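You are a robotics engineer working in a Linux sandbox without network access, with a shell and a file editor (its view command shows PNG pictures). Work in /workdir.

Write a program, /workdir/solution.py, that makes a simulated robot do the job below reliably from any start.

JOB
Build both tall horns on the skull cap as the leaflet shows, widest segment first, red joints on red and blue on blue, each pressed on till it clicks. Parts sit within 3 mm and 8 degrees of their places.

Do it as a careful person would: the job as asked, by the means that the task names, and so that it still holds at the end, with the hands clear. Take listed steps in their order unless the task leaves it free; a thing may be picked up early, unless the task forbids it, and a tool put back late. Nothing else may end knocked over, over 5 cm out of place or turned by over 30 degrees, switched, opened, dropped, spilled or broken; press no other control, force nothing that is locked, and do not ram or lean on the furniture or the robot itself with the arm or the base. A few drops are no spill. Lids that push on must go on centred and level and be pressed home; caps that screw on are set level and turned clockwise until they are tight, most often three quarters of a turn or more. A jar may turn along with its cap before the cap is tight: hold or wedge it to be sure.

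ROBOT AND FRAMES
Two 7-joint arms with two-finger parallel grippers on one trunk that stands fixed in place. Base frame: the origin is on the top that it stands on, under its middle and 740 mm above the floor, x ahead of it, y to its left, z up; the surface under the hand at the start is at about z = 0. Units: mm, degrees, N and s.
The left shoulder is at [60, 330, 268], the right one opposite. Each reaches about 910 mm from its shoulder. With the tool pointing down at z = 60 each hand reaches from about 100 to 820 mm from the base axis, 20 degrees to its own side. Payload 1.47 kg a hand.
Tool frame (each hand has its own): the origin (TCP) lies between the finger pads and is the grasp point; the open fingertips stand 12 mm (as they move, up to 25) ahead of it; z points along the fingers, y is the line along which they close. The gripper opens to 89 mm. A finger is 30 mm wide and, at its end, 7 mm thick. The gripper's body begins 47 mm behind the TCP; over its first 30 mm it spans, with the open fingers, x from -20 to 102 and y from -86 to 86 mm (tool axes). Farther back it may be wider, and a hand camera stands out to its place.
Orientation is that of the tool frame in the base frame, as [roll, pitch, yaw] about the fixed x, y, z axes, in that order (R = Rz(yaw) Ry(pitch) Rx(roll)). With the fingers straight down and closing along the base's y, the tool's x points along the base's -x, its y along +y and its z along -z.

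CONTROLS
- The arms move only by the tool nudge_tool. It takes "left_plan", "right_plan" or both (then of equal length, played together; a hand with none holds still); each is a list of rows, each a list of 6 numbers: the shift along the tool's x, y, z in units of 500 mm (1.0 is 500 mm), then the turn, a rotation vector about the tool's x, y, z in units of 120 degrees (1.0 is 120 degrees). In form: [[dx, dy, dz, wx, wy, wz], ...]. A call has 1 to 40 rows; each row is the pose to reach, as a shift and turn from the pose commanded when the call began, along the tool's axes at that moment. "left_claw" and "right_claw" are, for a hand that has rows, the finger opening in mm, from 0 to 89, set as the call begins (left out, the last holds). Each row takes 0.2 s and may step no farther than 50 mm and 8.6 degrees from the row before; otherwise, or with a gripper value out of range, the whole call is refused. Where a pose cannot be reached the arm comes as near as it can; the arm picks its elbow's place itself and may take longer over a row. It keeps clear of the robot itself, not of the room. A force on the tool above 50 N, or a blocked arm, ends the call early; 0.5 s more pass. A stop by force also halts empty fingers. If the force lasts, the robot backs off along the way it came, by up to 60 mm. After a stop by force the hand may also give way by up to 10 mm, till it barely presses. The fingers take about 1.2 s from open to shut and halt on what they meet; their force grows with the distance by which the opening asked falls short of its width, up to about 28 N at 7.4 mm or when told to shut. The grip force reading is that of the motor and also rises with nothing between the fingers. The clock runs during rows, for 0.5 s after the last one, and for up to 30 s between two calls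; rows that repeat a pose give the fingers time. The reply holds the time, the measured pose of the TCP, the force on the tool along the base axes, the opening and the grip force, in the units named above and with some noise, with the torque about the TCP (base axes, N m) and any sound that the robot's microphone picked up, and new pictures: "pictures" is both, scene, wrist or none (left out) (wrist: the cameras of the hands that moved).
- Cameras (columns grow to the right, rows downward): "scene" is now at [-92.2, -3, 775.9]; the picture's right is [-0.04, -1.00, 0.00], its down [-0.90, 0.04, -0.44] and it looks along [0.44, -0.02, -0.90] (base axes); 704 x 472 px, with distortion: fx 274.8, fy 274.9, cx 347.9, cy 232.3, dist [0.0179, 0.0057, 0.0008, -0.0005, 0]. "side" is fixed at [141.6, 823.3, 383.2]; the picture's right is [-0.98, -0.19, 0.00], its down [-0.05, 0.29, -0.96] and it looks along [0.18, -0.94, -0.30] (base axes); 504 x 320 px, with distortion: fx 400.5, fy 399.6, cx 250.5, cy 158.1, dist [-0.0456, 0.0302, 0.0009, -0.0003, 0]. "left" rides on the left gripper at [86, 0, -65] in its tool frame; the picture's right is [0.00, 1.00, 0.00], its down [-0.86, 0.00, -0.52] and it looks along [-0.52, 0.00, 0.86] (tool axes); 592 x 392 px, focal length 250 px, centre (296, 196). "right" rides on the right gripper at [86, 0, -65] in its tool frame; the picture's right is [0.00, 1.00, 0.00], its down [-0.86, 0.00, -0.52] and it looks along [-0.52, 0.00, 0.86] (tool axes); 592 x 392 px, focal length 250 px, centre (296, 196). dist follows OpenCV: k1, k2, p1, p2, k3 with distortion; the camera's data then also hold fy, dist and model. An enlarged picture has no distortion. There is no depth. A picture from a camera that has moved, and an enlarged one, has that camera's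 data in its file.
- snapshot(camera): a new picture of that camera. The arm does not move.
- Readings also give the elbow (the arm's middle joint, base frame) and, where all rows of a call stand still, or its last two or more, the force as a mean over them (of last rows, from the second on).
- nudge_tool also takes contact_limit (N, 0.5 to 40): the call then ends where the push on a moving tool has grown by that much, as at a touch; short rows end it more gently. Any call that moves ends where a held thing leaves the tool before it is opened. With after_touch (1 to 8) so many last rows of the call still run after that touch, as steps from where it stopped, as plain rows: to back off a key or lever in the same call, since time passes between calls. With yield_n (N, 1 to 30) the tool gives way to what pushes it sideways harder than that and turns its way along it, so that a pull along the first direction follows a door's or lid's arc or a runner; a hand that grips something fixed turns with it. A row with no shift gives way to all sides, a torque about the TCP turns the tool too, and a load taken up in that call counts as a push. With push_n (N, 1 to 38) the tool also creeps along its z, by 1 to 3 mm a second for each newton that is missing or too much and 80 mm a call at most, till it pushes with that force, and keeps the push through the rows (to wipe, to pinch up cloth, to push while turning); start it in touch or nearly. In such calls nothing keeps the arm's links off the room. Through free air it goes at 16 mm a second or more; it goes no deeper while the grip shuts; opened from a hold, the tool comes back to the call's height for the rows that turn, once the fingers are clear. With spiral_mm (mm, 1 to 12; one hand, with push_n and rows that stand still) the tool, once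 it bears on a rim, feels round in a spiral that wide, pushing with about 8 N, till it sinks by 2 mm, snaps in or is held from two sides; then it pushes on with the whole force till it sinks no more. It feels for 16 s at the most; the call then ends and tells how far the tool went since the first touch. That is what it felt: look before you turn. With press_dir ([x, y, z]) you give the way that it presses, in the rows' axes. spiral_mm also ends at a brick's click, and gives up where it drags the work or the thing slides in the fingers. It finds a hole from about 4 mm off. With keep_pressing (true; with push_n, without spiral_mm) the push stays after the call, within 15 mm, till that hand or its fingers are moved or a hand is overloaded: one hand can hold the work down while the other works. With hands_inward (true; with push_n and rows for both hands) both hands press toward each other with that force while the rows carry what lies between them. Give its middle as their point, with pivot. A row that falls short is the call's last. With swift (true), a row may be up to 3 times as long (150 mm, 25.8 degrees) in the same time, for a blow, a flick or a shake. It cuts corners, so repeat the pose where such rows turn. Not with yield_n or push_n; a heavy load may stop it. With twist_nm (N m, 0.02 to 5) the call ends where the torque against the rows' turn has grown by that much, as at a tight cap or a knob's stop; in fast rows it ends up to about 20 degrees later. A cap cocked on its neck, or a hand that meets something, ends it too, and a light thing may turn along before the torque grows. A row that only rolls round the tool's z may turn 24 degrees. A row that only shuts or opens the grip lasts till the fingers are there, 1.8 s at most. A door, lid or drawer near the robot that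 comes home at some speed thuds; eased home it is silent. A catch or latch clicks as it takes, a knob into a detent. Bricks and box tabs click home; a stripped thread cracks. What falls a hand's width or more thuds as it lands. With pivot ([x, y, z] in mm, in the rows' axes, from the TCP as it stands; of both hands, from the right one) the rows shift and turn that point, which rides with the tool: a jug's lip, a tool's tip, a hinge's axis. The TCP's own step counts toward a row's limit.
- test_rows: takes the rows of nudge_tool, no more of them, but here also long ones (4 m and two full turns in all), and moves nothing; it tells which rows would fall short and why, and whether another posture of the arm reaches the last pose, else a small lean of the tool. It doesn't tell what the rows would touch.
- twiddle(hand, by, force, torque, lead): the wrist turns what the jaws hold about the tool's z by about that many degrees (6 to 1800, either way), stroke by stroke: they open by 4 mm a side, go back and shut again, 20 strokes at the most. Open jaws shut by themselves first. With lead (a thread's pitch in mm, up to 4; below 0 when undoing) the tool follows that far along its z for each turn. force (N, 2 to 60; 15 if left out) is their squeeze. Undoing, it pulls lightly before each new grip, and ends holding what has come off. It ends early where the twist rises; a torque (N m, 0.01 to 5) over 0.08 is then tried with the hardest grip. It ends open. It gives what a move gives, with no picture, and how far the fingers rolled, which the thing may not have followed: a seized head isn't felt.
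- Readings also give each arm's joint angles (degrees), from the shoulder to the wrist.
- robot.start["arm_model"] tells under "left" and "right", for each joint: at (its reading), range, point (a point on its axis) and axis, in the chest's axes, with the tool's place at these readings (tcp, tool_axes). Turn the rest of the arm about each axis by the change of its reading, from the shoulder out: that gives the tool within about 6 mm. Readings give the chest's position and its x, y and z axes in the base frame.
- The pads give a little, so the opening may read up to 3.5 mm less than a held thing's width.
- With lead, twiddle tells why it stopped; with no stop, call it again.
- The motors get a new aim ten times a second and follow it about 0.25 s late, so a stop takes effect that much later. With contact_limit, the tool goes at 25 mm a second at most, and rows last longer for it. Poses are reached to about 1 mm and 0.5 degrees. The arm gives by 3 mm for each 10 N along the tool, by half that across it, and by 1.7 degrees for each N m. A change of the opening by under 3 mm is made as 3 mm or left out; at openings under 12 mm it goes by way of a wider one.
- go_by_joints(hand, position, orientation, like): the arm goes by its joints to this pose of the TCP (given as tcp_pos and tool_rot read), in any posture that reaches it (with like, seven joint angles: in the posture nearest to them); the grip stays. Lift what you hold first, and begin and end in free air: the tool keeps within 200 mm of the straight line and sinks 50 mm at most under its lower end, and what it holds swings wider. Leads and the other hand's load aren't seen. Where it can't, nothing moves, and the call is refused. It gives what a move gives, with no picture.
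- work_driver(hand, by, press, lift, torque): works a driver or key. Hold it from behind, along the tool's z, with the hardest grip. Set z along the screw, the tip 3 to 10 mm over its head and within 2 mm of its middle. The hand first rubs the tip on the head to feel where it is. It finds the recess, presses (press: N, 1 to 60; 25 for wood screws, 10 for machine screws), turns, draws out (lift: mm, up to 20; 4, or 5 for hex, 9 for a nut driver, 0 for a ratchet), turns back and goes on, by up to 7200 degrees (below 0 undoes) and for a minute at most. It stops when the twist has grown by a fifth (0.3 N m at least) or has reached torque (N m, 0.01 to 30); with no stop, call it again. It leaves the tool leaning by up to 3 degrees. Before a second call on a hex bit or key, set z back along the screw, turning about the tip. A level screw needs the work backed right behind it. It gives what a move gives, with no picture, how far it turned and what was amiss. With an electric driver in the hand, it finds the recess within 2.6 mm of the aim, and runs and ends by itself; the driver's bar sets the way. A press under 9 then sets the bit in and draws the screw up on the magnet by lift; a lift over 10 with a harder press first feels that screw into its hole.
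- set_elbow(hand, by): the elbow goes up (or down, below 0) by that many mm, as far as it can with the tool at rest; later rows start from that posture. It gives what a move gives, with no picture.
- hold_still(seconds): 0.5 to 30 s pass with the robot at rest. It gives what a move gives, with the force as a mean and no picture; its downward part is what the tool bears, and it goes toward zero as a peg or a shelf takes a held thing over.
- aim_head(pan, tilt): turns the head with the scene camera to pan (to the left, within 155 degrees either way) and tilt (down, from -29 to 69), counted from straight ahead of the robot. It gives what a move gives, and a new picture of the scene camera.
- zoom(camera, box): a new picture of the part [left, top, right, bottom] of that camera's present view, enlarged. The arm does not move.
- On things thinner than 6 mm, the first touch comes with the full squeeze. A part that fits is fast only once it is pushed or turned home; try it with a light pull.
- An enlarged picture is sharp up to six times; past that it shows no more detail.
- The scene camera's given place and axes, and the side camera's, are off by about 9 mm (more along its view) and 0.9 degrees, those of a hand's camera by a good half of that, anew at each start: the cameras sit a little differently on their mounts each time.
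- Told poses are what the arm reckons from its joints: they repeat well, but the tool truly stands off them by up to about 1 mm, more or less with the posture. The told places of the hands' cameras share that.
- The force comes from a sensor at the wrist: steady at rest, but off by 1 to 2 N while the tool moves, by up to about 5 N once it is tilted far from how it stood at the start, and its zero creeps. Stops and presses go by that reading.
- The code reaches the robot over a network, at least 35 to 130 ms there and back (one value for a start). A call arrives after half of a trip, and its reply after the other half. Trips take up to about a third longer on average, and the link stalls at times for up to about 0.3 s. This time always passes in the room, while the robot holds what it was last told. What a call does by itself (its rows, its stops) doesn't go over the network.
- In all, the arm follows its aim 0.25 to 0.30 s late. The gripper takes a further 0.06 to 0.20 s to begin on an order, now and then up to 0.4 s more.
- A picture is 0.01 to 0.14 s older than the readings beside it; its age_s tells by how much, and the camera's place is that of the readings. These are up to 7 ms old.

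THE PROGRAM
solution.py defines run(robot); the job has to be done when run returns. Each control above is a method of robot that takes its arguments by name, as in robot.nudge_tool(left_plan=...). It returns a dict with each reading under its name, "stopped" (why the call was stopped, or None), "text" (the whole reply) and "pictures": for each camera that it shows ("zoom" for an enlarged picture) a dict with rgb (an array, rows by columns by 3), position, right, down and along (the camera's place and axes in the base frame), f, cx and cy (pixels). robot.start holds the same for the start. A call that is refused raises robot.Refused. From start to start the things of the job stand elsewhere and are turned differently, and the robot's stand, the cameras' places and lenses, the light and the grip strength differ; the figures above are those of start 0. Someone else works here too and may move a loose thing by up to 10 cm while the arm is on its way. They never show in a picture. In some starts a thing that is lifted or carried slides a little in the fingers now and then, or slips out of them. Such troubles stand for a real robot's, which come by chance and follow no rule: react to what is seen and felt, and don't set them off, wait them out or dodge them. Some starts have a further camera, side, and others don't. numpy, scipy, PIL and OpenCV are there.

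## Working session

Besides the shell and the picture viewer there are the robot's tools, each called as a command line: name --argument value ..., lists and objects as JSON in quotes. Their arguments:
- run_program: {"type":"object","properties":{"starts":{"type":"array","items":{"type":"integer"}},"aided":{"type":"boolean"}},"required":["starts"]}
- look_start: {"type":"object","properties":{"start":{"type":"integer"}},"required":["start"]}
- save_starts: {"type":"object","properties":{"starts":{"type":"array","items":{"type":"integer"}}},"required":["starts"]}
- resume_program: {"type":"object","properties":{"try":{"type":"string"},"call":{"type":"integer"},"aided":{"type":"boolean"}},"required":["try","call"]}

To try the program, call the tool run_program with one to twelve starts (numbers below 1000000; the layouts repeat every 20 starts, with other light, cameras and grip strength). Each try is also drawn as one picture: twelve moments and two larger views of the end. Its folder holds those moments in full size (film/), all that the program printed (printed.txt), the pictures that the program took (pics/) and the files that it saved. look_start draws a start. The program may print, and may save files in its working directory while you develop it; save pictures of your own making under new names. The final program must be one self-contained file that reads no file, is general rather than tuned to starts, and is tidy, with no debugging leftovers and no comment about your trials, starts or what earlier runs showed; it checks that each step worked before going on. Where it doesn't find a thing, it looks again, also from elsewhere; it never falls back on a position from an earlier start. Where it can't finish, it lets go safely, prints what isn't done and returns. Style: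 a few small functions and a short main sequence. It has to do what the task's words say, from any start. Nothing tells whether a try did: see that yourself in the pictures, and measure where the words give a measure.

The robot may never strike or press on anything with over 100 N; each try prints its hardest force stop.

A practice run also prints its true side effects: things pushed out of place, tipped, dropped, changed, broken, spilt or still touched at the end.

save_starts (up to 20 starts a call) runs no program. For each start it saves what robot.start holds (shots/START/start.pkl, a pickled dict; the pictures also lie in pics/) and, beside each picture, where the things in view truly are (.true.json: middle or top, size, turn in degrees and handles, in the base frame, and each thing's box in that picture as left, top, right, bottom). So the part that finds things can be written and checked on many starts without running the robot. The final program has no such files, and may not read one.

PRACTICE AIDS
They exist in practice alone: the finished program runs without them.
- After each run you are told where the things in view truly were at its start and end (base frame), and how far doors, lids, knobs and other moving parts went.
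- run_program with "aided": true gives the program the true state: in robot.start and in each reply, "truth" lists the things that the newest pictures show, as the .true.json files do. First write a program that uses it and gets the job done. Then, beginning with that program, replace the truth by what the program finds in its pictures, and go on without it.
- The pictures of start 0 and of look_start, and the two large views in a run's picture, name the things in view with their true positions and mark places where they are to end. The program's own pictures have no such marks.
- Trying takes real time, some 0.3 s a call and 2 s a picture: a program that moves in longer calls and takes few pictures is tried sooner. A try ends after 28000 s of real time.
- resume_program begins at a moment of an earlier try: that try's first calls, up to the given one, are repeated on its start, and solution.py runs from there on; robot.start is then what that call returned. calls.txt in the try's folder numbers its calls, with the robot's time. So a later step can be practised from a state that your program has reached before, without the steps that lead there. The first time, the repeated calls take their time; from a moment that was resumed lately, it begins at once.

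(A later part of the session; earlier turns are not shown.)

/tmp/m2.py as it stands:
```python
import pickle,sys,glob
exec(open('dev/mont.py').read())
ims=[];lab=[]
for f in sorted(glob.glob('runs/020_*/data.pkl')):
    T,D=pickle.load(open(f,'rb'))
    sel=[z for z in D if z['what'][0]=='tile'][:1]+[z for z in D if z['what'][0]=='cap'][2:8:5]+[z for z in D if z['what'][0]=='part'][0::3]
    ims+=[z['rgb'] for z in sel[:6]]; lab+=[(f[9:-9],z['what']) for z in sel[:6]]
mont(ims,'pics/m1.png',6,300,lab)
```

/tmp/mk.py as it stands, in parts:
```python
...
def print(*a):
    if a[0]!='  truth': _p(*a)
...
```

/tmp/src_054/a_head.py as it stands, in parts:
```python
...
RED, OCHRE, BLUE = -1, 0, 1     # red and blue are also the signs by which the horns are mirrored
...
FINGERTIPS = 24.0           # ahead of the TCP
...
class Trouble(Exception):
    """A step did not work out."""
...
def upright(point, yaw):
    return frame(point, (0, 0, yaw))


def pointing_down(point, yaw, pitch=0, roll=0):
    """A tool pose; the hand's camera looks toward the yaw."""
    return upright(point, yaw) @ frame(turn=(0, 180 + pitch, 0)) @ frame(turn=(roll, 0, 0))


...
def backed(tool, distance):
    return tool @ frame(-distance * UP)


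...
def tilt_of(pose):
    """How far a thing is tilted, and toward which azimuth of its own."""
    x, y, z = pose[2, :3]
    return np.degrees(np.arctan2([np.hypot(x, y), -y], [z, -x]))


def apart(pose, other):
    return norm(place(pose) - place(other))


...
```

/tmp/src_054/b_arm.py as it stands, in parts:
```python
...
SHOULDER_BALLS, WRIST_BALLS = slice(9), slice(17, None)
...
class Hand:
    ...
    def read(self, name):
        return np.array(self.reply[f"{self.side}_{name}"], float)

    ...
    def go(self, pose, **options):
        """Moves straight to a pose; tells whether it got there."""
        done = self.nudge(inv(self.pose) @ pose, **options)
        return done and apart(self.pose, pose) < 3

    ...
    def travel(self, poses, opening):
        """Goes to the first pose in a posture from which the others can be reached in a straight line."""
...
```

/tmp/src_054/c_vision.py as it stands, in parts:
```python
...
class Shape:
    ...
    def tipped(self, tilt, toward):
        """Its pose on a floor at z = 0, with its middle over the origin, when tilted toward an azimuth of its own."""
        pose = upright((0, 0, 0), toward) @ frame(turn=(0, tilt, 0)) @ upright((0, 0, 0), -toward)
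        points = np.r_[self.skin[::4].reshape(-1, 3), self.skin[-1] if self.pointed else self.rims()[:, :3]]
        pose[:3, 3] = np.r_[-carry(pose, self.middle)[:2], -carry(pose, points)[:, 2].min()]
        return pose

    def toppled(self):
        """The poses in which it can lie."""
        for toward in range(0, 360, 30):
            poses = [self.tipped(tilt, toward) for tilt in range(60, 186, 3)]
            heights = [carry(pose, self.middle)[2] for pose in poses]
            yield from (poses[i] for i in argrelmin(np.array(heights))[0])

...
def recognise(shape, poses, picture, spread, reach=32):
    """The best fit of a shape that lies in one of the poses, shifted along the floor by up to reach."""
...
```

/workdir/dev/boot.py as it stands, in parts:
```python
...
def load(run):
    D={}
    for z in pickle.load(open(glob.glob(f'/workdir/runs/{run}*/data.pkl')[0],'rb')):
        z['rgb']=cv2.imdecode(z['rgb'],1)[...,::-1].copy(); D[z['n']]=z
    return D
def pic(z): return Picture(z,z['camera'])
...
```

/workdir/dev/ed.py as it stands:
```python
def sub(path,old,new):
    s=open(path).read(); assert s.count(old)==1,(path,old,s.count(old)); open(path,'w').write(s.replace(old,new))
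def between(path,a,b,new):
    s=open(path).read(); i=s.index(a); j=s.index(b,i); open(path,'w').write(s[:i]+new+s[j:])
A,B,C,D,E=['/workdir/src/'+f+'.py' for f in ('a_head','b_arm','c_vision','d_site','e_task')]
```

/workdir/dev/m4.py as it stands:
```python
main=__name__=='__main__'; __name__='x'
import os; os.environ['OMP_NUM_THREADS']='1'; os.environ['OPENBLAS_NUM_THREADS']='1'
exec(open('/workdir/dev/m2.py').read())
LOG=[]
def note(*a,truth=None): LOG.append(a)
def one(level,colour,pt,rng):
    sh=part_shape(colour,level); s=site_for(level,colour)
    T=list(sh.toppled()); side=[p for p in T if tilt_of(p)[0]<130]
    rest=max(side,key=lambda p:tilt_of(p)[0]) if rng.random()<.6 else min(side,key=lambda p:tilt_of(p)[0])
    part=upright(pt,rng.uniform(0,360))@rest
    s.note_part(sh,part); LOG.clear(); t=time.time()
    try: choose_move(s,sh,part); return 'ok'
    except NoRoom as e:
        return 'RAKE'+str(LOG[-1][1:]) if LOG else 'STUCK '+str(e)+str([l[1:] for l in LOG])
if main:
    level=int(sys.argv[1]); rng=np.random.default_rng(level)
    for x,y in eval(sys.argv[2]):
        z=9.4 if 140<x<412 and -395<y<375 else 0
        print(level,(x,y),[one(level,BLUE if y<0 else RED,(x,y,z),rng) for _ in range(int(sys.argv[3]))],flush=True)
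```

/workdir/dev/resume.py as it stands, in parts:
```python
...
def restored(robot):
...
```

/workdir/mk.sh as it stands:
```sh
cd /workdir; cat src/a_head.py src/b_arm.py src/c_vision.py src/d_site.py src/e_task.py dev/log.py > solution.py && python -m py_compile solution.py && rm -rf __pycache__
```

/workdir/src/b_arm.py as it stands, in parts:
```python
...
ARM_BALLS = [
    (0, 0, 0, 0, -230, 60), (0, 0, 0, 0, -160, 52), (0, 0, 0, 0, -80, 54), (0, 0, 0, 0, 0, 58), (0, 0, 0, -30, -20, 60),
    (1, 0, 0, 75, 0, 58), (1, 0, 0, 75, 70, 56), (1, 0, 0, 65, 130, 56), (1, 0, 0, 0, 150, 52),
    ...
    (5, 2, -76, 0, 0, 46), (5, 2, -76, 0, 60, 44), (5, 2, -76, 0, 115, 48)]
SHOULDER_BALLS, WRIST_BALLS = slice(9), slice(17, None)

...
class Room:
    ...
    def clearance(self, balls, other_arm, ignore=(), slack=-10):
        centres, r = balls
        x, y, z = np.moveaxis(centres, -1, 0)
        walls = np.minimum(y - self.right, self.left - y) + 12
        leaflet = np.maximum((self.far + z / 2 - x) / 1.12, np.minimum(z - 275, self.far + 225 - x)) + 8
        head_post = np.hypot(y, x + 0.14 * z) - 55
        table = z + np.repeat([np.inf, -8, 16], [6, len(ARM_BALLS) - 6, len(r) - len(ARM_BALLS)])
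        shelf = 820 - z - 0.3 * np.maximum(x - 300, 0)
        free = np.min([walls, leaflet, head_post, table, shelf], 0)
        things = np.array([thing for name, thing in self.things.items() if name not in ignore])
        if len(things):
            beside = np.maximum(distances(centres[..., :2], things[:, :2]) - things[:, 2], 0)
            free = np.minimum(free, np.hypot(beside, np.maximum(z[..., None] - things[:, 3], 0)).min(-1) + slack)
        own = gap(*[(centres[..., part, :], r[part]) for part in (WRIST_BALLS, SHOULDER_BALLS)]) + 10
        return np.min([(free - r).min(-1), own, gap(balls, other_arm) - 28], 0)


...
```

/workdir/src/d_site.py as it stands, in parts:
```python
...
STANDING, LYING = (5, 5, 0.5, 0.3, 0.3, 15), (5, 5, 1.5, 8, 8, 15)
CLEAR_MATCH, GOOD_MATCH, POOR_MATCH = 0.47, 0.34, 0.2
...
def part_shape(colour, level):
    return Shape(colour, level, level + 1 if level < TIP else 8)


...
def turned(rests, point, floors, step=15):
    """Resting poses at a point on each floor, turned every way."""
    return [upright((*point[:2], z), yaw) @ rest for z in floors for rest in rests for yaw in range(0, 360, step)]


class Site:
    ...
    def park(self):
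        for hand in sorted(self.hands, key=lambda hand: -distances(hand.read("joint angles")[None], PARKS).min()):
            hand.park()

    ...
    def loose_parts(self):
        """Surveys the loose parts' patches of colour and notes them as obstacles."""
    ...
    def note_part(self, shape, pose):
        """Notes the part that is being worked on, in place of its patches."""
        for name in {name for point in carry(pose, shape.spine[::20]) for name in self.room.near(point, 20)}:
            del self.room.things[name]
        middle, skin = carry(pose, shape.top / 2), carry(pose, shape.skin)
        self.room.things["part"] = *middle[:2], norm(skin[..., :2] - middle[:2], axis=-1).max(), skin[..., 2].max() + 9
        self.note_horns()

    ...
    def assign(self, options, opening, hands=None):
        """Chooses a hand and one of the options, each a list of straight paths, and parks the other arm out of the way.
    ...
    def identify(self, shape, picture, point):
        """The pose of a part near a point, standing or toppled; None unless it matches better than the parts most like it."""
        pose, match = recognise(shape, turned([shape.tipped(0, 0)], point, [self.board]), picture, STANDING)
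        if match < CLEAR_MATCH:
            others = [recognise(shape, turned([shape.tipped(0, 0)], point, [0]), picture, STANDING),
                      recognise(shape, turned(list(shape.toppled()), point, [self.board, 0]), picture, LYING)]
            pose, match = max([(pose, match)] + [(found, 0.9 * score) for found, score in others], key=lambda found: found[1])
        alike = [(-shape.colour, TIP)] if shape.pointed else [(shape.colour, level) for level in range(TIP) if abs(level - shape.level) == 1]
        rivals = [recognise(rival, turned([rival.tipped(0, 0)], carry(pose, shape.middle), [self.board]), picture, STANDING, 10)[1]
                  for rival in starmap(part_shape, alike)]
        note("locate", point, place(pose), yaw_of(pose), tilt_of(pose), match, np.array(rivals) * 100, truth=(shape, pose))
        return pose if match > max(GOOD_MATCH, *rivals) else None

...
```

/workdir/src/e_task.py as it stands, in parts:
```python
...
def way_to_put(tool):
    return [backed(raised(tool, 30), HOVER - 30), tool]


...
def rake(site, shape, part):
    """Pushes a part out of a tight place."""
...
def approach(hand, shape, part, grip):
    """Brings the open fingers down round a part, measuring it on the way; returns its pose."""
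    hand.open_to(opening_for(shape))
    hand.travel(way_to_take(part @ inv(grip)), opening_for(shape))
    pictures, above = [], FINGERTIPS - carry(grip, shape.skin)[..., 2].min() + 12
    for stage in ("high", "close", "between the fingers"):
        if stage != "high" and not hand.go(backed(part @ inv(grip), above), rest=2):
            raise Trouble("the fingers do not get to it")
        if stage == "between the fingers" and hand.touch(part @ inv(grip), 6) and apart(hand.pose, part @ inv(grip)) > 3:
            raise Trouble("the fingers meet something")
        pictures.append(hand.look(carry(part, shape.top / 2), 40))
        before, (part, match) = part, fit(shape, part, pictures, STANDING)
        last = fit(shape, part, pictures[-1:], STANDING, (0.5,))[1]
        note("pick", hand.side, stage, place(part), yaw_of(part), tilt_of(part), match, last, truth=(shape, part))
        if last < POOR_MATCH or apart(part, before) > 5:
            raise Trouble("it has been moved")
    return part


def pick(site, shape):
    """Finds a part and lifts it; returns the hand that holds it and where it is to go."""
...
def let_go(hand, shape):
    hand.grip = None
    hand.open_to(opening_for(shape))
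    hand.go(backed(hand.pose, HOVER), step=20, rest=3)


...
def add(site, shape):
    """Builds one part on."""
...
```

View /tmp/o.png

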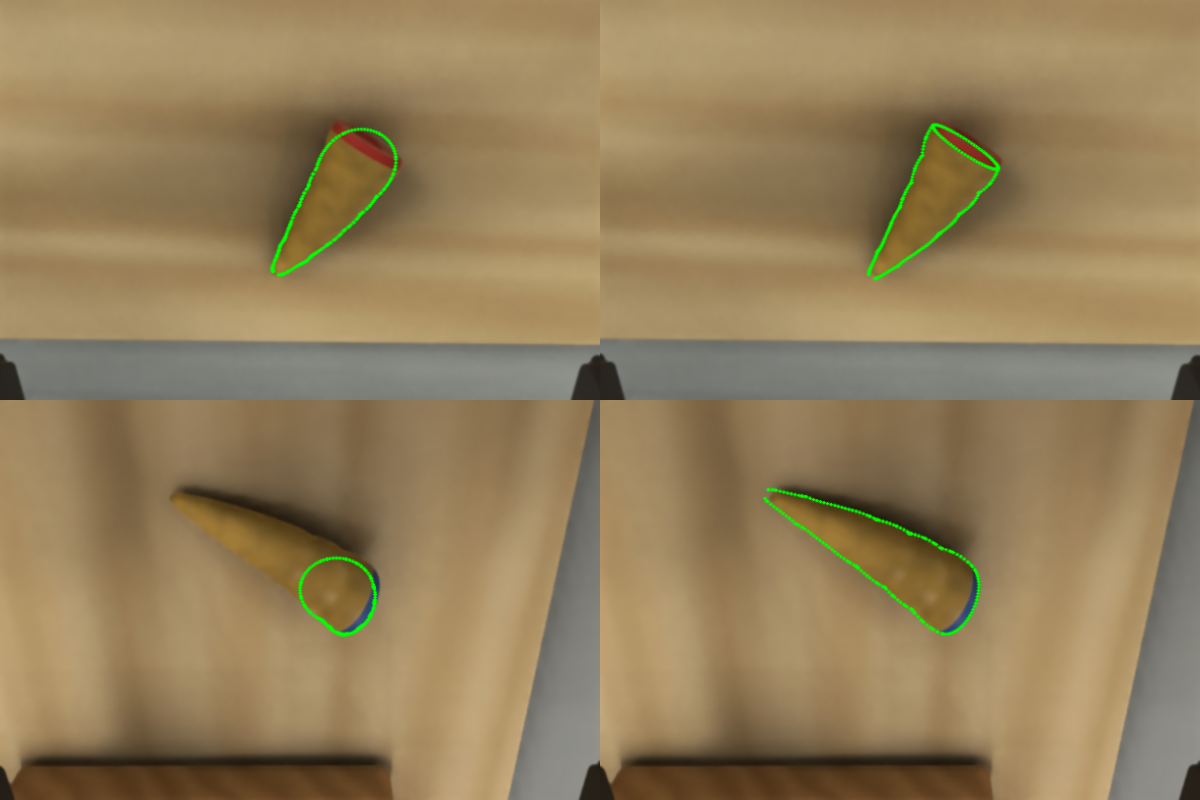

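```bash
cd /workdir && cat > /tmp/t.py <<'E'
import os; os.environ['OPENBLAS_NUM_THREADS']='1'
exec(open('/workdir/dev/boot.py').read())
import re
for folder in sorted(glob.glob('runs/054*'))[int(sys.argv[1])::2]:
    D=load(folder[5:]); out=[]
    for l in open(folder+'/notes.txt'):
        m=re.search(r'PART (\d) (-?1)',l)
        if m: sh=part_shape(int(m[2]),int(m[1]))
        m=re.match(r'\[(\d+)\] locate \[(.*?)\] \[(.*?)\].*true \[(.*?)\].* tilt (\d+)',l)
        if m and int(m[5])==0 and (sh.level in (0,3,5,6)):
            pt=np.array(m[2].split(),float); tr=np.array(eval(m[4]))
            if norm(pt[:2]-tr[:2])>30: continue
            p=pic(D[int(m[1])])
            a=recognise(sh,turned([sh.tipped(0,0)],pt,[9.4]),p,STANDING)
            b=recognise(sh,turned(list(sh.toppled()),pt,[9.4,0]),p,LYING)
            c=recognise(sh,turned([sh.tipped(0,0)],pt,[0]),p,STANDING)
            out.append(f'L{sh.level} {a[1]:.2f}/{b[1]:.2f}/{c[1]:.2f}')
    print(folder[9:],' '.join(out),flush=True)
E
python /tmp/t.py 0 > /tmp/a.txt & python /tmp/t.py 1 > /tmp/b.txt; wait; cat /tmp/a.txt /tmp/b.txt
python - <<'E'
import glob,re,collections
T=collections.defaultdict(list)
for f in sorted(glob.glob('runs/04[4-9]*/notes.txt')+glob.glob('runs/05[0-4]*/notes.txt')):
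    for l in open(f):
        m=re.search(r'pick \w+ (high|close|between).* (\d\.\d\d) (\d\.\d\d) \| true.* tilt (\d+)',l)
        if m: T[m[1],int(m[4])>0].append(float(m[3]))
for k in T: print(k,len(T[k]),sorted(T[k])[:14])
E
```

```text
start107 L0 0.59/0.34/0.32 L0 0.52/0.29/0.27 L0 0.56/0.33/0.27 L3 0.62/0.37/0.30 L3 0.55/0.33/0.32 L5 0.48/0.28/0.31 L5 0.53/0.39/0.38 L6 0.67/0.44/0.42 L6 0.62/0.39/0.35 L6 0.61/0.33/0.50
start109 L0 0.59/0.32/0.22 L0 0.59/0.34/0.28 L3 0.49/0.35/0.30 L3 0.51/0.34/0.22 L3 0.55/0.42/0.25 L5 0.53/0.28/0.31 L5 0.54/0.30/0.32 L6 0.65/0.20/0.39 L6 0.55/0.38/0.42
start111 L0 0.57/0.30/0.29 L0 0.48/0.29/0.26 L3 0.50/0.38/0.26 L3 0.47/0.38/0.31 L5 0.53/0.34/0.34 L5 0.44/0.40/0.31 L6 0.54/0.17/0.57 L6 0.57/0.35/0.39
start113 L0 0.41/0.34/0.28 L0 0.54/0.31/0.32 L3 0.51/0.39/0.27 L3 0.54/0.37/0.31 L5 0.54/0.33/0.39 L5 0.45/0.40/0.29 L6 0.64/0.36/0.42 L6 0.56/0.44/0.32
start108 L0 0.52/0.25/0.24 L0 0.53/0.33/0.23 L3 0.49/0.35/0.28 L3 0.51/0.40/0.24 L5 0.47/0.31/0.40 L5 0.54/0.33/0.33 L6 0.63/0.41/0.40 L6 0.65/0.36/0.46
start110 L0 0.66/0.32/0.32 L0 0.62/0.27/0.32 L3 0.63/0.36/0.25 L3 0.51/0.37/0.29 L5 0.56/0.31/0.34 L5 0.45/0.40/0.29 L6 0.66/0.38/0.41 L6 0.58/0.36/0.40
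start112 L0 0.62/0.30/0.27 L0 0.63/0.36/0.28 L3 0.62/0.40/0.26 L3 0.45/0.33/0.25 L3 0.54/0.37/0.31 L5 0.53/0.35/0.32 L5 0.49/0.40/0.32 L6 0.61/0.27/0.46 L6 0.65/0.30/0.41
start2 L0 0.60/0.35/0.30 L0 0.57/0.32/0.35 L3 0.61/0.38/0.22 L3 0.54/0.37/0.19 L5 0.52/0.32/0.30 L5 0.45/0.42/0.34 L6 0.66/0.38/0.39 L6 0.53/0.35/0.34
('high', False) 153 [0.5, 0.52, 0.52, 0.52, 0.53, 0.53, 0.54, 0.54, 0.54, 0.54, 0.54, 0.54, 0.55, 0.55]
('close', False) 153 [0.42, 0.45, 0.47, 0.48, 0.5, 0.5, 0.5, 0.52, 0.53, 0.53, 0.54, 0.54, 0.54, 0.54]
('between', False) 153 [0.23, 0.4, 0.43, 0.48, 0.49, 0.5, 0.5, 0.51, 0.51, 0.51, 0.52, 0.52, 0.52, 0.53]
('high', True) 13 [0.15, 0.39, 0.45, 0.48, 0.49, 0.5, 0.53, 0.55, 0.56, 0.57, 0.6, 0.65, 0.68]
('close', True) 12 [0.35, 0.43, 0.45, 0.47, 0.5, 0.5, 0.51, 0.52, 0.6, 0.6, 0.61, 0.62]
('between', True) 11 [0.32, 0.39, 0.4, 0.45, 0.46, 0.5, 0.51, 0.52, 0.61, 0.61, 0.64]
```

```bash
cd /workdir && python - <<'E'
exec(open('dev/ed.py').read())
between(D,'''        pose, match = recognise(shape, turned([shape.tipped(0, 0)], point, [self.board]), picture, STANDING)''','''        alike = ''','''        standing, lying = [shape.tipped(0, 0)], list(shape.toppled())
        pose, match = None, 0
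        for rests, floors, spread, trust in ((standing, [self.board], STANDING, 1), (standing, [0], STANDING, 0.8),
                                             (lying, [self.board, 0], LYING, 0.9)):
            found, score = recognise(shape, turned(rests, point, floors), picture, spread)
            if trust * score >= match:
                pose, match = found, trust * score
''')
sub(E,'''        if last < POOR_MATCH or apart(part, before) > 5:
            raise Trouble("it has been moved")''','''        if last < (GOOD_MATCH if stage == "high" else POOR_MATCH) or apart(part, before) > 5:
            raise Trouble("it is not where it was seen")''')
E
cat > dev/raketest.py <<'E'
def run(robot):
    site=restored(robot); shape=part_shape(RED,6)
    hand,goal=pick(site,shape)
    options={}
    for yaw,pitch in product(range(0,360,30),(30,-30,40,-40,50,-50)):
        tool=backed(pointing_down((162,-318*hand.arm.inboard,site.board+22),yaw,pitch),FINGERTIPS)
        options[yaw,pitch]=[way_to_put(tool)]
    _,o=site.assign(options,40,[hand]); hand.travel(options[o][0],40); hand.go(options[o][0][1]); let_go(hand,shape)
    try: add(site,shape)
    except Trouble as t: print("TROUBLE",t)
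    site.park()
E
python dev/resume.py 040_start4 623 6 6 dev/raketest.py
```

```text
(no output)
```

resume_program --try "040_start4" --call 623 --aided true

```text
start 4: the program ran to its end; ended at 1125 s after 144 calls; force stops 0; side effects: none; picture: runs/058_start4/film.png
truly, at the start (base frame, mm): red-jointed horn segment middle [365.0, 230.0, 27.0], turned -81.0 degrees; red-jointed horn segment middle [274.0, 281.0, 27.0], turned -62.0 degrees; red-jointed horn segment middle [194.0, 164.0, 27.0], turned -71.0 degrees; red-jointed horn segment middle [363.0, 320.0, 26.0], turned -109.0 degrees; red-jointed horn segment middle [195.0, 254.0, 26.0], turned -104.0 degrees; red-jointed horn segment middle [361.0, 144.0, 26.0], turned -64.0 degrees; red-jointed horn tip middle [283.0, 183.0, 36.0], turned -125.0 degrees; blue-jointed horn segment middle [275.0, -300.0, 27.0], turned -67.0 degrees; blue-jointed horn segment middle [361.0, -161.0, 27.0], turned -69.0 degrees; blue-jointed horn segment middle [361.0, -339.0, 27.0], turned -92.0 degrees; blue-jointed horn segment middle [278.0, -210.0, 26.0], turned -104.0 degrees; blue-jointed horn segment middle [366.0, -255.0, 26.0], turned -105.0 degrees; blue-jointed horn segment middle [194.0, -274.0, 26.0], turned -107.0 degrees; blue-jointed horn tip middle [200.0, -181.0, 36.0], turned -94.0 degrees; tall horn leaflet middle [546.0, 111.0, 133.0], turned -93.0 degrees; skull cap middle [260.0, -10.0, 37.0], turned -90.0 degrees
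truly, at the end (base frame, mm): red-jointed horn segment middle [261.0, 35.0, 73.0], turned -90.0 degrees; red-jointed horn segment middle [262.0, 39.0, 100.0], turned -88.0 degrees; red-jointed horn segment middle [265.0, 46.0, 127.0], turned -91.0 degrees; red-jointed horn segment middle [269.0, 57.0, 153.0], turned -90.0 degrees; red-jointed horn segment middle [275.0, 70.0, 180.0], turned -89.0 degrees; red-jointed horn segment middle [282.0, 80.0, 207.0], turned -90.0 degrees; red-jointed horn tip middle [293.0, 87.0, 244.0], turned -90.0 degrees; blue-jointed horn segment middle [261.0, -57.0, 73.0], turned -91.0 degrees; blue-jointed horn segment middle [262.0, -60.0, 100.0], turned -91.0 degrees; blue-jointed horn segment middle [265.0, -67.0, 127.0], turned -90.0 degrees; blue-jointed horn segment middle [269.0, -78.0, 153.0], turned -90.0 degrees; blue-jointed horn segment middle [275.0, -91.0, 180.0], turned -90.0 degrees; blue-jointed horn segment middle [282.0, -101.0, 207.0], turned -89.0 degrees; blue-jointed horn tip middle [201.0, -182.0, 36.0], turned -94.0 degrees; bath lid middle [296.0, 500.0, 42.0], turned -90.0 degrees
calls 129 clock 1124.5
```

```bash
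cd /workdir && grep -v -E "in hand|pick " runs/058_start4/notes.txt | cut -c1-200
```

```text
[7] locate [ 372.   253.    36.2] [ 361.9  267.8   20. ] 66.25 [ 73.6 -52.9] 0.57 [ 38.4] | true [387.0, 260.0, 22.0] yaw err -3.8 tilt 77 z [-4.0, 47.0]
[7] way left (73, 0) [ 293.3 -221.1   19.8] [ 73.6 -52.9] 
[24] PART 6 -1 
[47] locate [ 199.2 -182.3   36.2] [ 197.5 -180.8    9.2] -118.57 [   0.  -168.5] 0.39 [ 60.2] | true [201.0, -182.0, 36.0] yaw err 155.4 tilt 0 z [9.0, 63.0]
[61] locate [ 199.3 -182.3   36.2] [ 196.7 -182.1    9.2] 137.36 [   0.1  101.8] 0.39 [ 64.4] | true [201.0, -182.0, 36.0] yaw err 51.4 tilt 0 z [9.0, 63.0]
[73] locate [ 178.4  315.1   36.2] [ 184.7  317.4    9. ] -120.87 [  0.  64.] 0.68 [ 46.8] | true [180.0, 320.0, 36.0] yaw err -0.9 tilt 0 z [9.0, 63.0]
[73] way left (28, 90, 1) [ 314.5 -214.1    9.2] [   0. -180.] 
[89] set down [ 316.1  247.2    9.3] [ 0.1 -8.3] [-0.2  0.3  0. ] | true [312.0, 251.0, 36.0] yaw err -0.2 tilt 0 z [9.0, 63.0]
[98] locate [ 303.5  245.5   36.2] [ 316.   247.4    9.1] -149.55 [  0.  -23.1] 0.63 [ 35.1] | true [312.0, 251.0, 36.0] yaw err 0.5 tilt 0 z [9.0, 63.0]
[98] way left (0, 0, -1) [ 286.1   87.1  217.2] [   0. -180.] 
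[114] joint [-0.3 -1.7 -0. ] [ 0. -0. -0.] 0.56 
[118] touch [-0.9 -0.7  6.5] [-0.5 -0.4 -0.2] 
[123] eased [ 0.2  0.6  5. ] False 
[124] SNAP between [-0.4, -0.8, 0.0] [-4.5, 6.6, 33.7]
[125] pressed [-0.1 -1.1 -3.6] True 
[128] sits [ 0.2 -0.3  0. ] [ 0.  -0.  -0.7] 0.49 | true [293.0, 87.0, 244.0] yaw err 0.2 tilt 1 z [217.0, 271.0]
```

```bash
cd /workdir && cat > dev/raketest.py <<'E'
def run(robot):
    site=restored(robot); shape=part_shape(RED,6)
    rest=max([p for p in shape.toppled() if tilt_of(p)[0]<130],key=lambda p:tilt_of(p)[0])
    for x,y,yaw in ((165,-330,0),(150,285,70),(155,-370,200),(262,125,90)):
        site.loose_parts()
        part=upright((x,y,site.board),yaw)@rest
        site.note_part(shape,part)
        try: rake(site,shape,part)
        except Trouble as t: print("TROUBLE",t)
    site.park()
E
python dev/resume.py 040_start4 623 6 6 dev/raketest.py
```

```text
(no output)
```

resume_program --try "040_start4" --call 623 --aided true

```text
start 4: the program ran to its end; ended at 974 s after 45 calls; force stops 0; side effects: none; picture: runs/059_start4/film.png
truly, at the start (base frame, mm): red-jointed horn segment middle [365.0, 230.0, 27.0], turned -81.0 degrees; red-jointed horn segment middle [274.0, 281.0, 27.0], turned -62.0 degrees; red-jointed horn segment middle [194.0, 164.0, 27.0], turned -71.0 degrees; red-jointed horn segment middle [363.0, 320.0, 26.0], turned -109.0 degrees; red-jointed horn segment middle [195.0, 254.0, 26.0], turned -104.0 degrees; red-jointed horn segment middle [361.0, 144.0, 26.0], turned -64.0 degrees; red-jointed horn tip middle [283.0, 183.0, 36.0], turned -125.0 degrees; blue-jointed horn segment middle [275.0, -300.0, 27.0], turned -67.0 degrees; blue-jointed horn segment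 middle [361.0, -161.0, 27.0], turned -69.0 degrees; blue-jointed horn segment middle [361.0, -339.0, 27.0], turned -92.0 degrees; blue-jointed horn segment middle [278.0, -210.0, 26.0], turned -104.0 degrees; blue-jointed horn segment middle [366.0, -255.0, 26.0], turned -105.0 degrees; blue-jointed horn segment middle [194.0, -274.0, 26.0], turned -107.0 degrees; blue-jointed horn tip middle [200.0, -181.0, 36.0], turned -94.0 degrees; tall horn leaflet middle [546.0, 111.0, 133.0], turned -93.0 degrees; skull cap middle [260.0, -10.0, 37.0], turned -90.0 degrees
truly, at the end (base frame, mm): red-jointed horn segment middle [261.0, 36.0, 73.0], turned -90.0 degrees; red-jointed horn segment middle [262.0, 39.0, 100.0], turned -88.0 degrees; red-jointed horn segment middle [265.0, 46.0, 127.0], turned -91.0 degrees; red-jointed horn segment middle [269.0, 57.0, 153.0], turned -90.0 degrees; red-jointed horn segment middle [275.0, 70.0, 180.0], turned -89.0 degrees; red-jointed horn segment middle [282.0, 80.0, 207.0], turned -90.0 degrees; red-jointed horn tip middle [387.0, 260.0, 22.0], turned -110.0 degrees; blue-jointed horn segment middle [261.0, -57.0, 73.0], turned -91.0 degrees; blue-jointed horn segment middle [262.0, -60.0, 100.0], turned -91.0 degrees; blue-jointed horn segment middle [265.0, -67.0, 127.0], turned -90.0 degrees; blue-jointed horn segment middle [269.0, -78.0, 153.0], turned -90.0 degrees; blue-jointed horn segment middle [275.0, -91.0, 180.0], turned -90.0 degrees; blue-jointed horn segment middle [282.0, -101.0, 207.0], turned -89.0 degrees; blue-jointed horn tip middle [201.0, -182.0, 36.0], turned -94.0 degrees; bath lid middle [296.0, 500.0, 42.0], turned -90.0 degrees
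calls 45 clock 973.8
```

```bash
cd /workdir && grep -v zoom runs/059_start4/log.txt | sed -E 's/M \[[^]]*\]//; s/, .like.: \[[^]]*\]//' | cut -c1-250
```

```text
1 aim_head {'pan': 0, 'tilt': 64} -> 867.7 [359.2, -329.7, 437.0] [180.0, 0.1, 89.9] F [0.2, 0.3, 0.1]  w 42.9 q [-1, -30, 1, 110, 0, 100, -90] []
   # rake right (45, 90, -35) 
4 nudge_tool {'right_plan': [0.0, 0.0, 0.0, 0.0, 0.0, 0.0, 5], 'right_claw': 0.0} -> 870.9 [359.2, -329.7, 437.0] [180.0, 0.1, 89.9] F [0.3, 0.2, 0.3]  w 0.0 q [-1, -30, 1, 110, 0, 100, -90] []
5 go_by_joints {'hand': 'right', 'position': [223.8, -367.4, 105.1], 'orientation': [180.0, 35.0, -1.4]} -> 873.3 [223.5, -366.9, 105.0] [-179.8, 35.1, -1.1] F [0.2, 0.5, 0.6]  w 0.0 q [-34, -18, 27, 157, 3, 75, -12] []
6 nudge_tool {'right_plan': [0.1, 0.5, -0.3, -0.0, 0.1, 0.2, 4]} -> 874.7 [224.1, -367.7, 105.2] [179.6, 35.1, -1.9] F [0.0, 0.5, 0.7]  w 0.0 q [-34, -18, 27, 157, 3, 75, -11] []
7 nudge_tool {'right_plan': [-0.2, -0.3, 25.2, 0.1, 0.1, -0.4, 3]} -> 876.0 [208.8, -367.2, 84.9] [-179.6, 34.8, -1.0] F [0.1, 0.6, 1.1]  w 0.0 q [-34, -18, 26, 161, 3, 70, -12] []
8 nudge_tool {'contact_limit': 4, 'right_plan': [0.5, 0.1, 54.8, -0.2, -0.2, 0.3, 29]} -> 882.4 [179.0, -366.9, 39.8] [179.8, 34.8, -1.3] F [0.2, 0.4, 1.0]  w 0.0 q [-34, -14, 27, 168, 1, 59, -10] []
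9 nudge_tool {'contact_limit': 5, 'right_plan': [-0.7, -60.5, 0.5, 0.2, -0.2, 0.1, 32]} -> 889.5 [179.1, -306.4, 38.8] [179.7, 35.4, -1.8] F [0.0, 0.4, 0.9]  w 0.0 q [-25, -14, 32, 168, 12, 60, -3] []
10 nudge_tool {'right_plan': [0.0, -0.0, -80.0, 0.0, 0.0, -0.0, 5]} -> 891.1 [225.0, -307.3, 105.2] [179.7, 35.3, -1.8] F [0.0, 0.6, 0.7]  w 0.0 q [-27, -19, 32, 156, 11, 76, -4] []
11 go_by_joints {'hand': 'right', 'position': [358.8, -330.0, 437.0], 'orientation': [180.0, 0.0, 90.0]} -> 893.8 [358.8, -330.2, 437.2] [179.9, 0.0, 90.0] F [0.5, 0.2, 0.2]  w 0.0 q [-2, -30, 1, 110, 1, 100, -91] []
   # rake left (45, 90, -45) 
14 go_by_joints {'hand': 'left', 'position': [208.5, 173.9, 291.7], 'orientation': [156.3, 23.4, -92.0]} -> 896.9 [207.8, 173.9, 291.4] [156.2, 23.4, -92.0] F [0.1, -0.1, -0.3]  w 0.0 q [15, -26, 25, 128, 6, 108, -52] []
15 go_by_joints {'hand': 'left', 'position': [110.6, 202.6, 96.0], 'orientation': [180.0, 45.0, -79.1]} -> 898.6 [110.8, 202.6, 96.2] [179.7, 45.0, -79.4] F [-0.4, -0.2, -0.8]  w 0.0 q [38, -12, 38, 156, 2, 79, -9] []
16 nudge_tool {'left_plan': [0.2, 0.2, 0.1, 0.1, 0.0, -0.2, 4]} -> 900.0 [110.8, 202.7, 96.1] [-179.5, 45.0, -78.8] F [-0.4, 0.3, -0.7]  w 0.0 q [38, -12, 38, 156, 2, 79, -9] []
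17 nudge_tool {'left_plan': [0.2, 0.3, 25.0, -0.3, 0.0, 0.2, 3]} -> 901.3 [106.5, 219.3, 78.1] [179.8, 45.1, -79.4] F [-0.7, 0.2, -0.9]  w 0.0 q [38, -12, 38, 160, 2, 74, -9] []
18 nudge_tool {'contact_limit': 4, 'left_plan': [-0.4, -0.9, 55.2, 0.0, 0.1, -0.2, 29]} -> 904.9 [103.7, 237.3, 60.1] [179.8, 45.1, -79.3] F [-0.4, 0.2, -0.8]  w 0.0 q [38, -11, 38, 164, 2, 70, -9] ["left hand out of reach, approached as far as the a
19 nudge_tool {'contact_limit': 5, 'left_plan': [-0.4, -60.3, 29.5, 0.1, 0.1, -0.1, 35]} -> 906.0 [103.7, 237.2, 60.1] [179.8, 45.1, -79.3] F [-0.3, 0.4, -0.8]  w 0.0 q [38, -11, 38, 164, 2, 70, -9] ["left hand out of reach, approached as far as the 
20 nudge_tool {'left_plan': [-0.0, 0.0, -80.0, 0.0, 0.0, 0.0, 5]} -> 907.6 [115.2, 182.7, 116.6] [179.8, 45.0, -79.3] F [-0.3, 0.3, -1.1]  w 0.0 q [37, -12, 37, 151, 2, 83, -9] []
21 go_by_joints {'hand': 'left', 'position': [188.5, 175.4, 222.1], 'orientation': [151.9, 33.5, -113.0]} -> 910.1 [188.8, 175.4, 222.3] [152.2, 33.4, -112.9] F [-0.4, 0.4, -0.9]  w 0.0 q [21, -19, 35, 137, -2, 100, -54] []
22 go_by_joints {'hand': 'left', 'position': [358.8, 330.0, 437.0], 'orientation': [180.0, 0.0, -90.0]} -> 911.7 [358.7, 331.3, 437.8] [180.0, -0.1, -89.7] F [-0.1, 0.1, -0.6]  w 0.0 q [-1, -30, 0, 110, 0, 100, -90] []
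   # rake right (45, -90, 35) 
25 go_by_joints {'hand': 'right', 'position': [217.7, -405.1, 105.1], 'orientation': [-180.0, -35.0, -175.4]} -> 917.7 [217.6, -405.3, 105.1] [179.9, -35.2, -175.2] F [-0.1, 0.5, 1.1]  w 0.0 q [-79, -43, 69, 156, 22, 78, 136] []
26 nudge_tool {'right_plan': [-0.1, 0.2, -0.1, 0.0, -0.2, 0.1, 4]} -> 919.2 [217.8, -404.7, 105.1] [179.9, -34.7, -175.2] F [0.2, 0.5, 0.7]  w 0.0 q [-79, -43, 69, 157, 22, 78, 135] []
27 nudge_tool {'right_plan': [0.3, -0.4, 25.0, 0.0, 0.3, 0.1, 3]} -> 920.4 [202.9, -406.5, 85.1] [-179.9, -35.1, -175.6] F [0.2, 0.4, 0.7]  w 0.0 q [-79, -42, 71, 160, 23, 74, 136] []
28 nudge_tool {'contact_limit': 4, 'right_plan': [-0.8, 0.2, 55.1, 0.0, -0.1, -0.2, 29]} -> 927.2 [172.4, -408.3, 39.2] [-179.9, -35.1, -175.6] F [0.0, 0.4, 1.0]  w 0.0 q [-79, -30, 73, 168, 19, 59, 143] []
29 nudge_tool {'contact_limit': 5, 'right_plan': [0.8, 59.5, -0.0, 0.0, -0.1, -0.2, 31]} -> 932.2 [168.6, -370.0, 39.7] [-179.9, -35.1, -175.6] F [0.1, 0.4, 0.9]  w 0.0 q [-59, -25, 60, 170, 16, 61, 154] ["right hand out of reach, approached as far a
30 nudge_tool {'right_plan': [0.0, 0.0, -80.0, 0.0, -0.0, 0.0, 6]} -> 934.2 [214.5, -365.4, 105.6] [-179.8, -34.8, -175.2] F [0.0, 0.5, 0.9]  w 0.0 q [-57, -31, 54, 159, 14, 77, 153] []
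31 go_by_joints {'hand': 'right', 'position': [358.8, -330.0, 437.0], 'orientation': [180.0, 0.0, 90.0]} -> 939.8 [358.6, -330.3, 437.5] [180.0, -0.1, 89.9] F [0.2, 0.4, 0.6]  w 0.0 q [-1, -30, 0, 110, 0, 100, -90] []
34 go_by_joints {'hand': 'left', 'position': [513.1, 235.6, 389.8], 'orientation': [-179.5, -10.7, -117.5]} -> 944.3 [512.1, 236.8, 390.4] [-179.5, -10.9, -117.5] F [0.0, 0.1, -0.4]  w 0.0 q [6, 1, 0, 89, 10, 93, -111] []
35 go_by_joints {'hand': 'left', 'position': [512.6, 293.8, 413.5], 'orientation': [179.4, -0.3, -86.6]} -> 948.0 [512.7, 294.0, 413.7] [179.3, -0.1, -86.6] F [-0.3, -0.1, -0.5]  w 0.0 q [98, 11, -103, 88, 11, 95, -91] []
   # rake right (-45, -90, -20) 
36 go_by_joints {'hand': 'right', 'position': [342.8, 148.6, 353.0], 'orientation': [173.6, -17.4, 111.4]} -> 950.4 [342.1, 149.1, 352.2] [173.8, -17.0, 111.3] F [-0.6, 0.5, 0.9]  w 0.0 q [23, 4, 34, 98, 9, 64, -57] []
37 go_by_joints {'hand': 'right', 'position': [199.4, 138.2, 113.9], 'orientation': [180.0, 20.0, 111.9]} -> 952.4 [198.8, 138.6, 113.3] [179.9, 20.2, 112.0] F [0.9, -0.2, 0.1]  w 0.0 q [74, 24, 5, 104, -14, 70, -26] []
38 nudge_tool {'right_plan': [-0.8, 0.4, -0.4, 0.2, 0.2, 0.1, 4]} -> 953.8 [200.1, 138.0, 114.7] [-179.9, 19.8, 111.7] F [0.8, -0.1, 0.2]  w 0.0 q [73, 24, 5, 104, -14, 70, -26] []
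39 nudge_tool {'right_plan': [0.6, -0.5, 25.6, -0.2, -0.2, -0.1, 3]} -> 955.2 [202.8, 129.9, 90.5] [-179.9, 19.8, 111.8] F [0.9, -0.1, 0.1]  w 0.0 q [73, 24, 5, 107, -14, 66, -26] []
40 nudge_tool {'contact_limit': 4, 'right_plan': [0.2, 0.0, 54.9, -0.1, -0.2, -0.0, 29]} -> 960.9 [208.5, 116.5, 49.0] [-179.9, 19.9, 111.7] F [0.6, -0.3, 0.9]  w 0.0 q [72, 27, 5, 111, -16, 60, -25] ["stopped in row 25 (right hand): the force on the
41 nudge_tool {'right_plan': [0.0, 0.0, -80.0, 0.0, -0.0, 0.0, 5]} -> 962.5 [197.5, 141.8, 123.8] [179.7, 20.3, 111.7] F [0.8, -0.2, -0.1]  w 0.0 q [73, 24, 7, 102, -14, 72, -26] []
42 go_by_joints {'hand': 'right', 'position': [350.3, 87.6, 530.8], 'orientation': [150.6, -6.7, 122.9]} -> 965.5 [349.9, 87.7, 531.3] [150.8, -6.5, 123.0] F [-0.3, 0.5, 0.2]  w 0.0 q [19, -12, 32, 89, 2, 72, -69] []
43 go_by_joints {'hand': 'right', 'position': [358.8, -330.0, 437.0], 'orientation': [180.0, 0.0, 90.0]} -> 967.7 [359.9, -329.2, 436.9] [179.9, 0.0, 90.0] F [0.2, 0.1, 0.4]  w 0.0 q [-1, -30, 1, 110, 0, 100, -90] []
44 go_by_joints {'hand': 'left', 'position': [305.9, 223.2, 291.9], 'orientation': [144.4, 5.6, -97.0]} -> 971.8 [305.4, 223.4, 292.3] [144.5, 5.6, -97.1] F [0.2, 0.0, -0.4]  w 0.0 q [9, -10, 10, 118, 4, 108, -77] []
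45 go_by_joints {'hand': 'left', 'position': [358.8, 330.0, 437.0], 'orientation': [180.0, 0.0, -90.0]} -> 973.8 [359.0, 329.6, 436.1] [-180.0, 0.0, -90.0] F [-0.2, 0.2, -0.6]  w 0.0 q [-1, -30, 1, 110, 0, 100, -90] []
```

```bash
cd /workdir && python - <<'E'
exec(open('dev/ed.py').read())
sub(B,"(0, 0, 0, 0, -230, 60), (0, 0, 0, 0, -160, 52)","(0, 0, 0, 0, -230, 88), (0, 0, 0, 0, -160, 52)")
sub(B,"SHOULDER_BALLS, WRIST_BALLS = slice(9), slice(17, None)","MOVING_BALLS, SHOULDER_BALLS, WRIST_BALLS = slice(4, None), slice(9), slice(17, None)")
sub(B,"(free - r).min(-1)","(free - r)[..., MOVING_BALLS].min(-1)")
E
(python dev/m4.py 6 "[(165,-330),(150,-280),(150,-370),(125,-300),(194,-274),(180,-300)]" 3 > /tmp/m4a.txt 2>&1 &) ; python dev/m4.py 3 "[(165,-330),(150,-280),(150,-370),(135,-400),(194,-274),(180,-300)]" 3; sleep 20; cat /tmp/m4a.txt; sh mk.sh
```

```text
3 (165, -330) ["RAKE('right', (45, 90, -35))", "RAKE('right', (45, 90, -35))", 'ok']
3 (150, -280) ["RAKE('right', (90, 90, -45))", "RAKE('right', (90, 90, -45))", 'ok']
3 (150, -370) ['STUCK no hand had room to take it[]', 'STUCK no hand had room to take it[]', 'STUCK no hand had room to take it[]']
3 (135, -400) ['STUCK no hand had room to take it[]', 'STUCK no hand had room to take it[]', 'STUCK no hand had room to take it[]']
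3 (194, -274) ['ok', 'ok', 'ok']
3 (180, -300) ['ok', 'ok', 'ok']
6 (165, -330) ['ok', 'ok', "RAKE('right', (45, 90, -35))"]
6 (150, -280) ["RAKE('right', (90, 90, -35))", "RAKE('right', (90, 90, -35))", "RAKE('right', (90, 90, -35))"]
6 (150, -370) ['STUCK no hand had room to take it[]', 'STUCK no hand had room to take it[]', 'STUCK no hand had room to take it[]']
6 (125, -300) ['STUCK no hand had room to take it[]', 'STUCK no hand had room to take it[]', 'STUCK no hand had room to take it[]']
6 (194, -274) ['ok', 'ok', 'ok']
6 (180, -300) ['ok', 'ok', 'ok']
```

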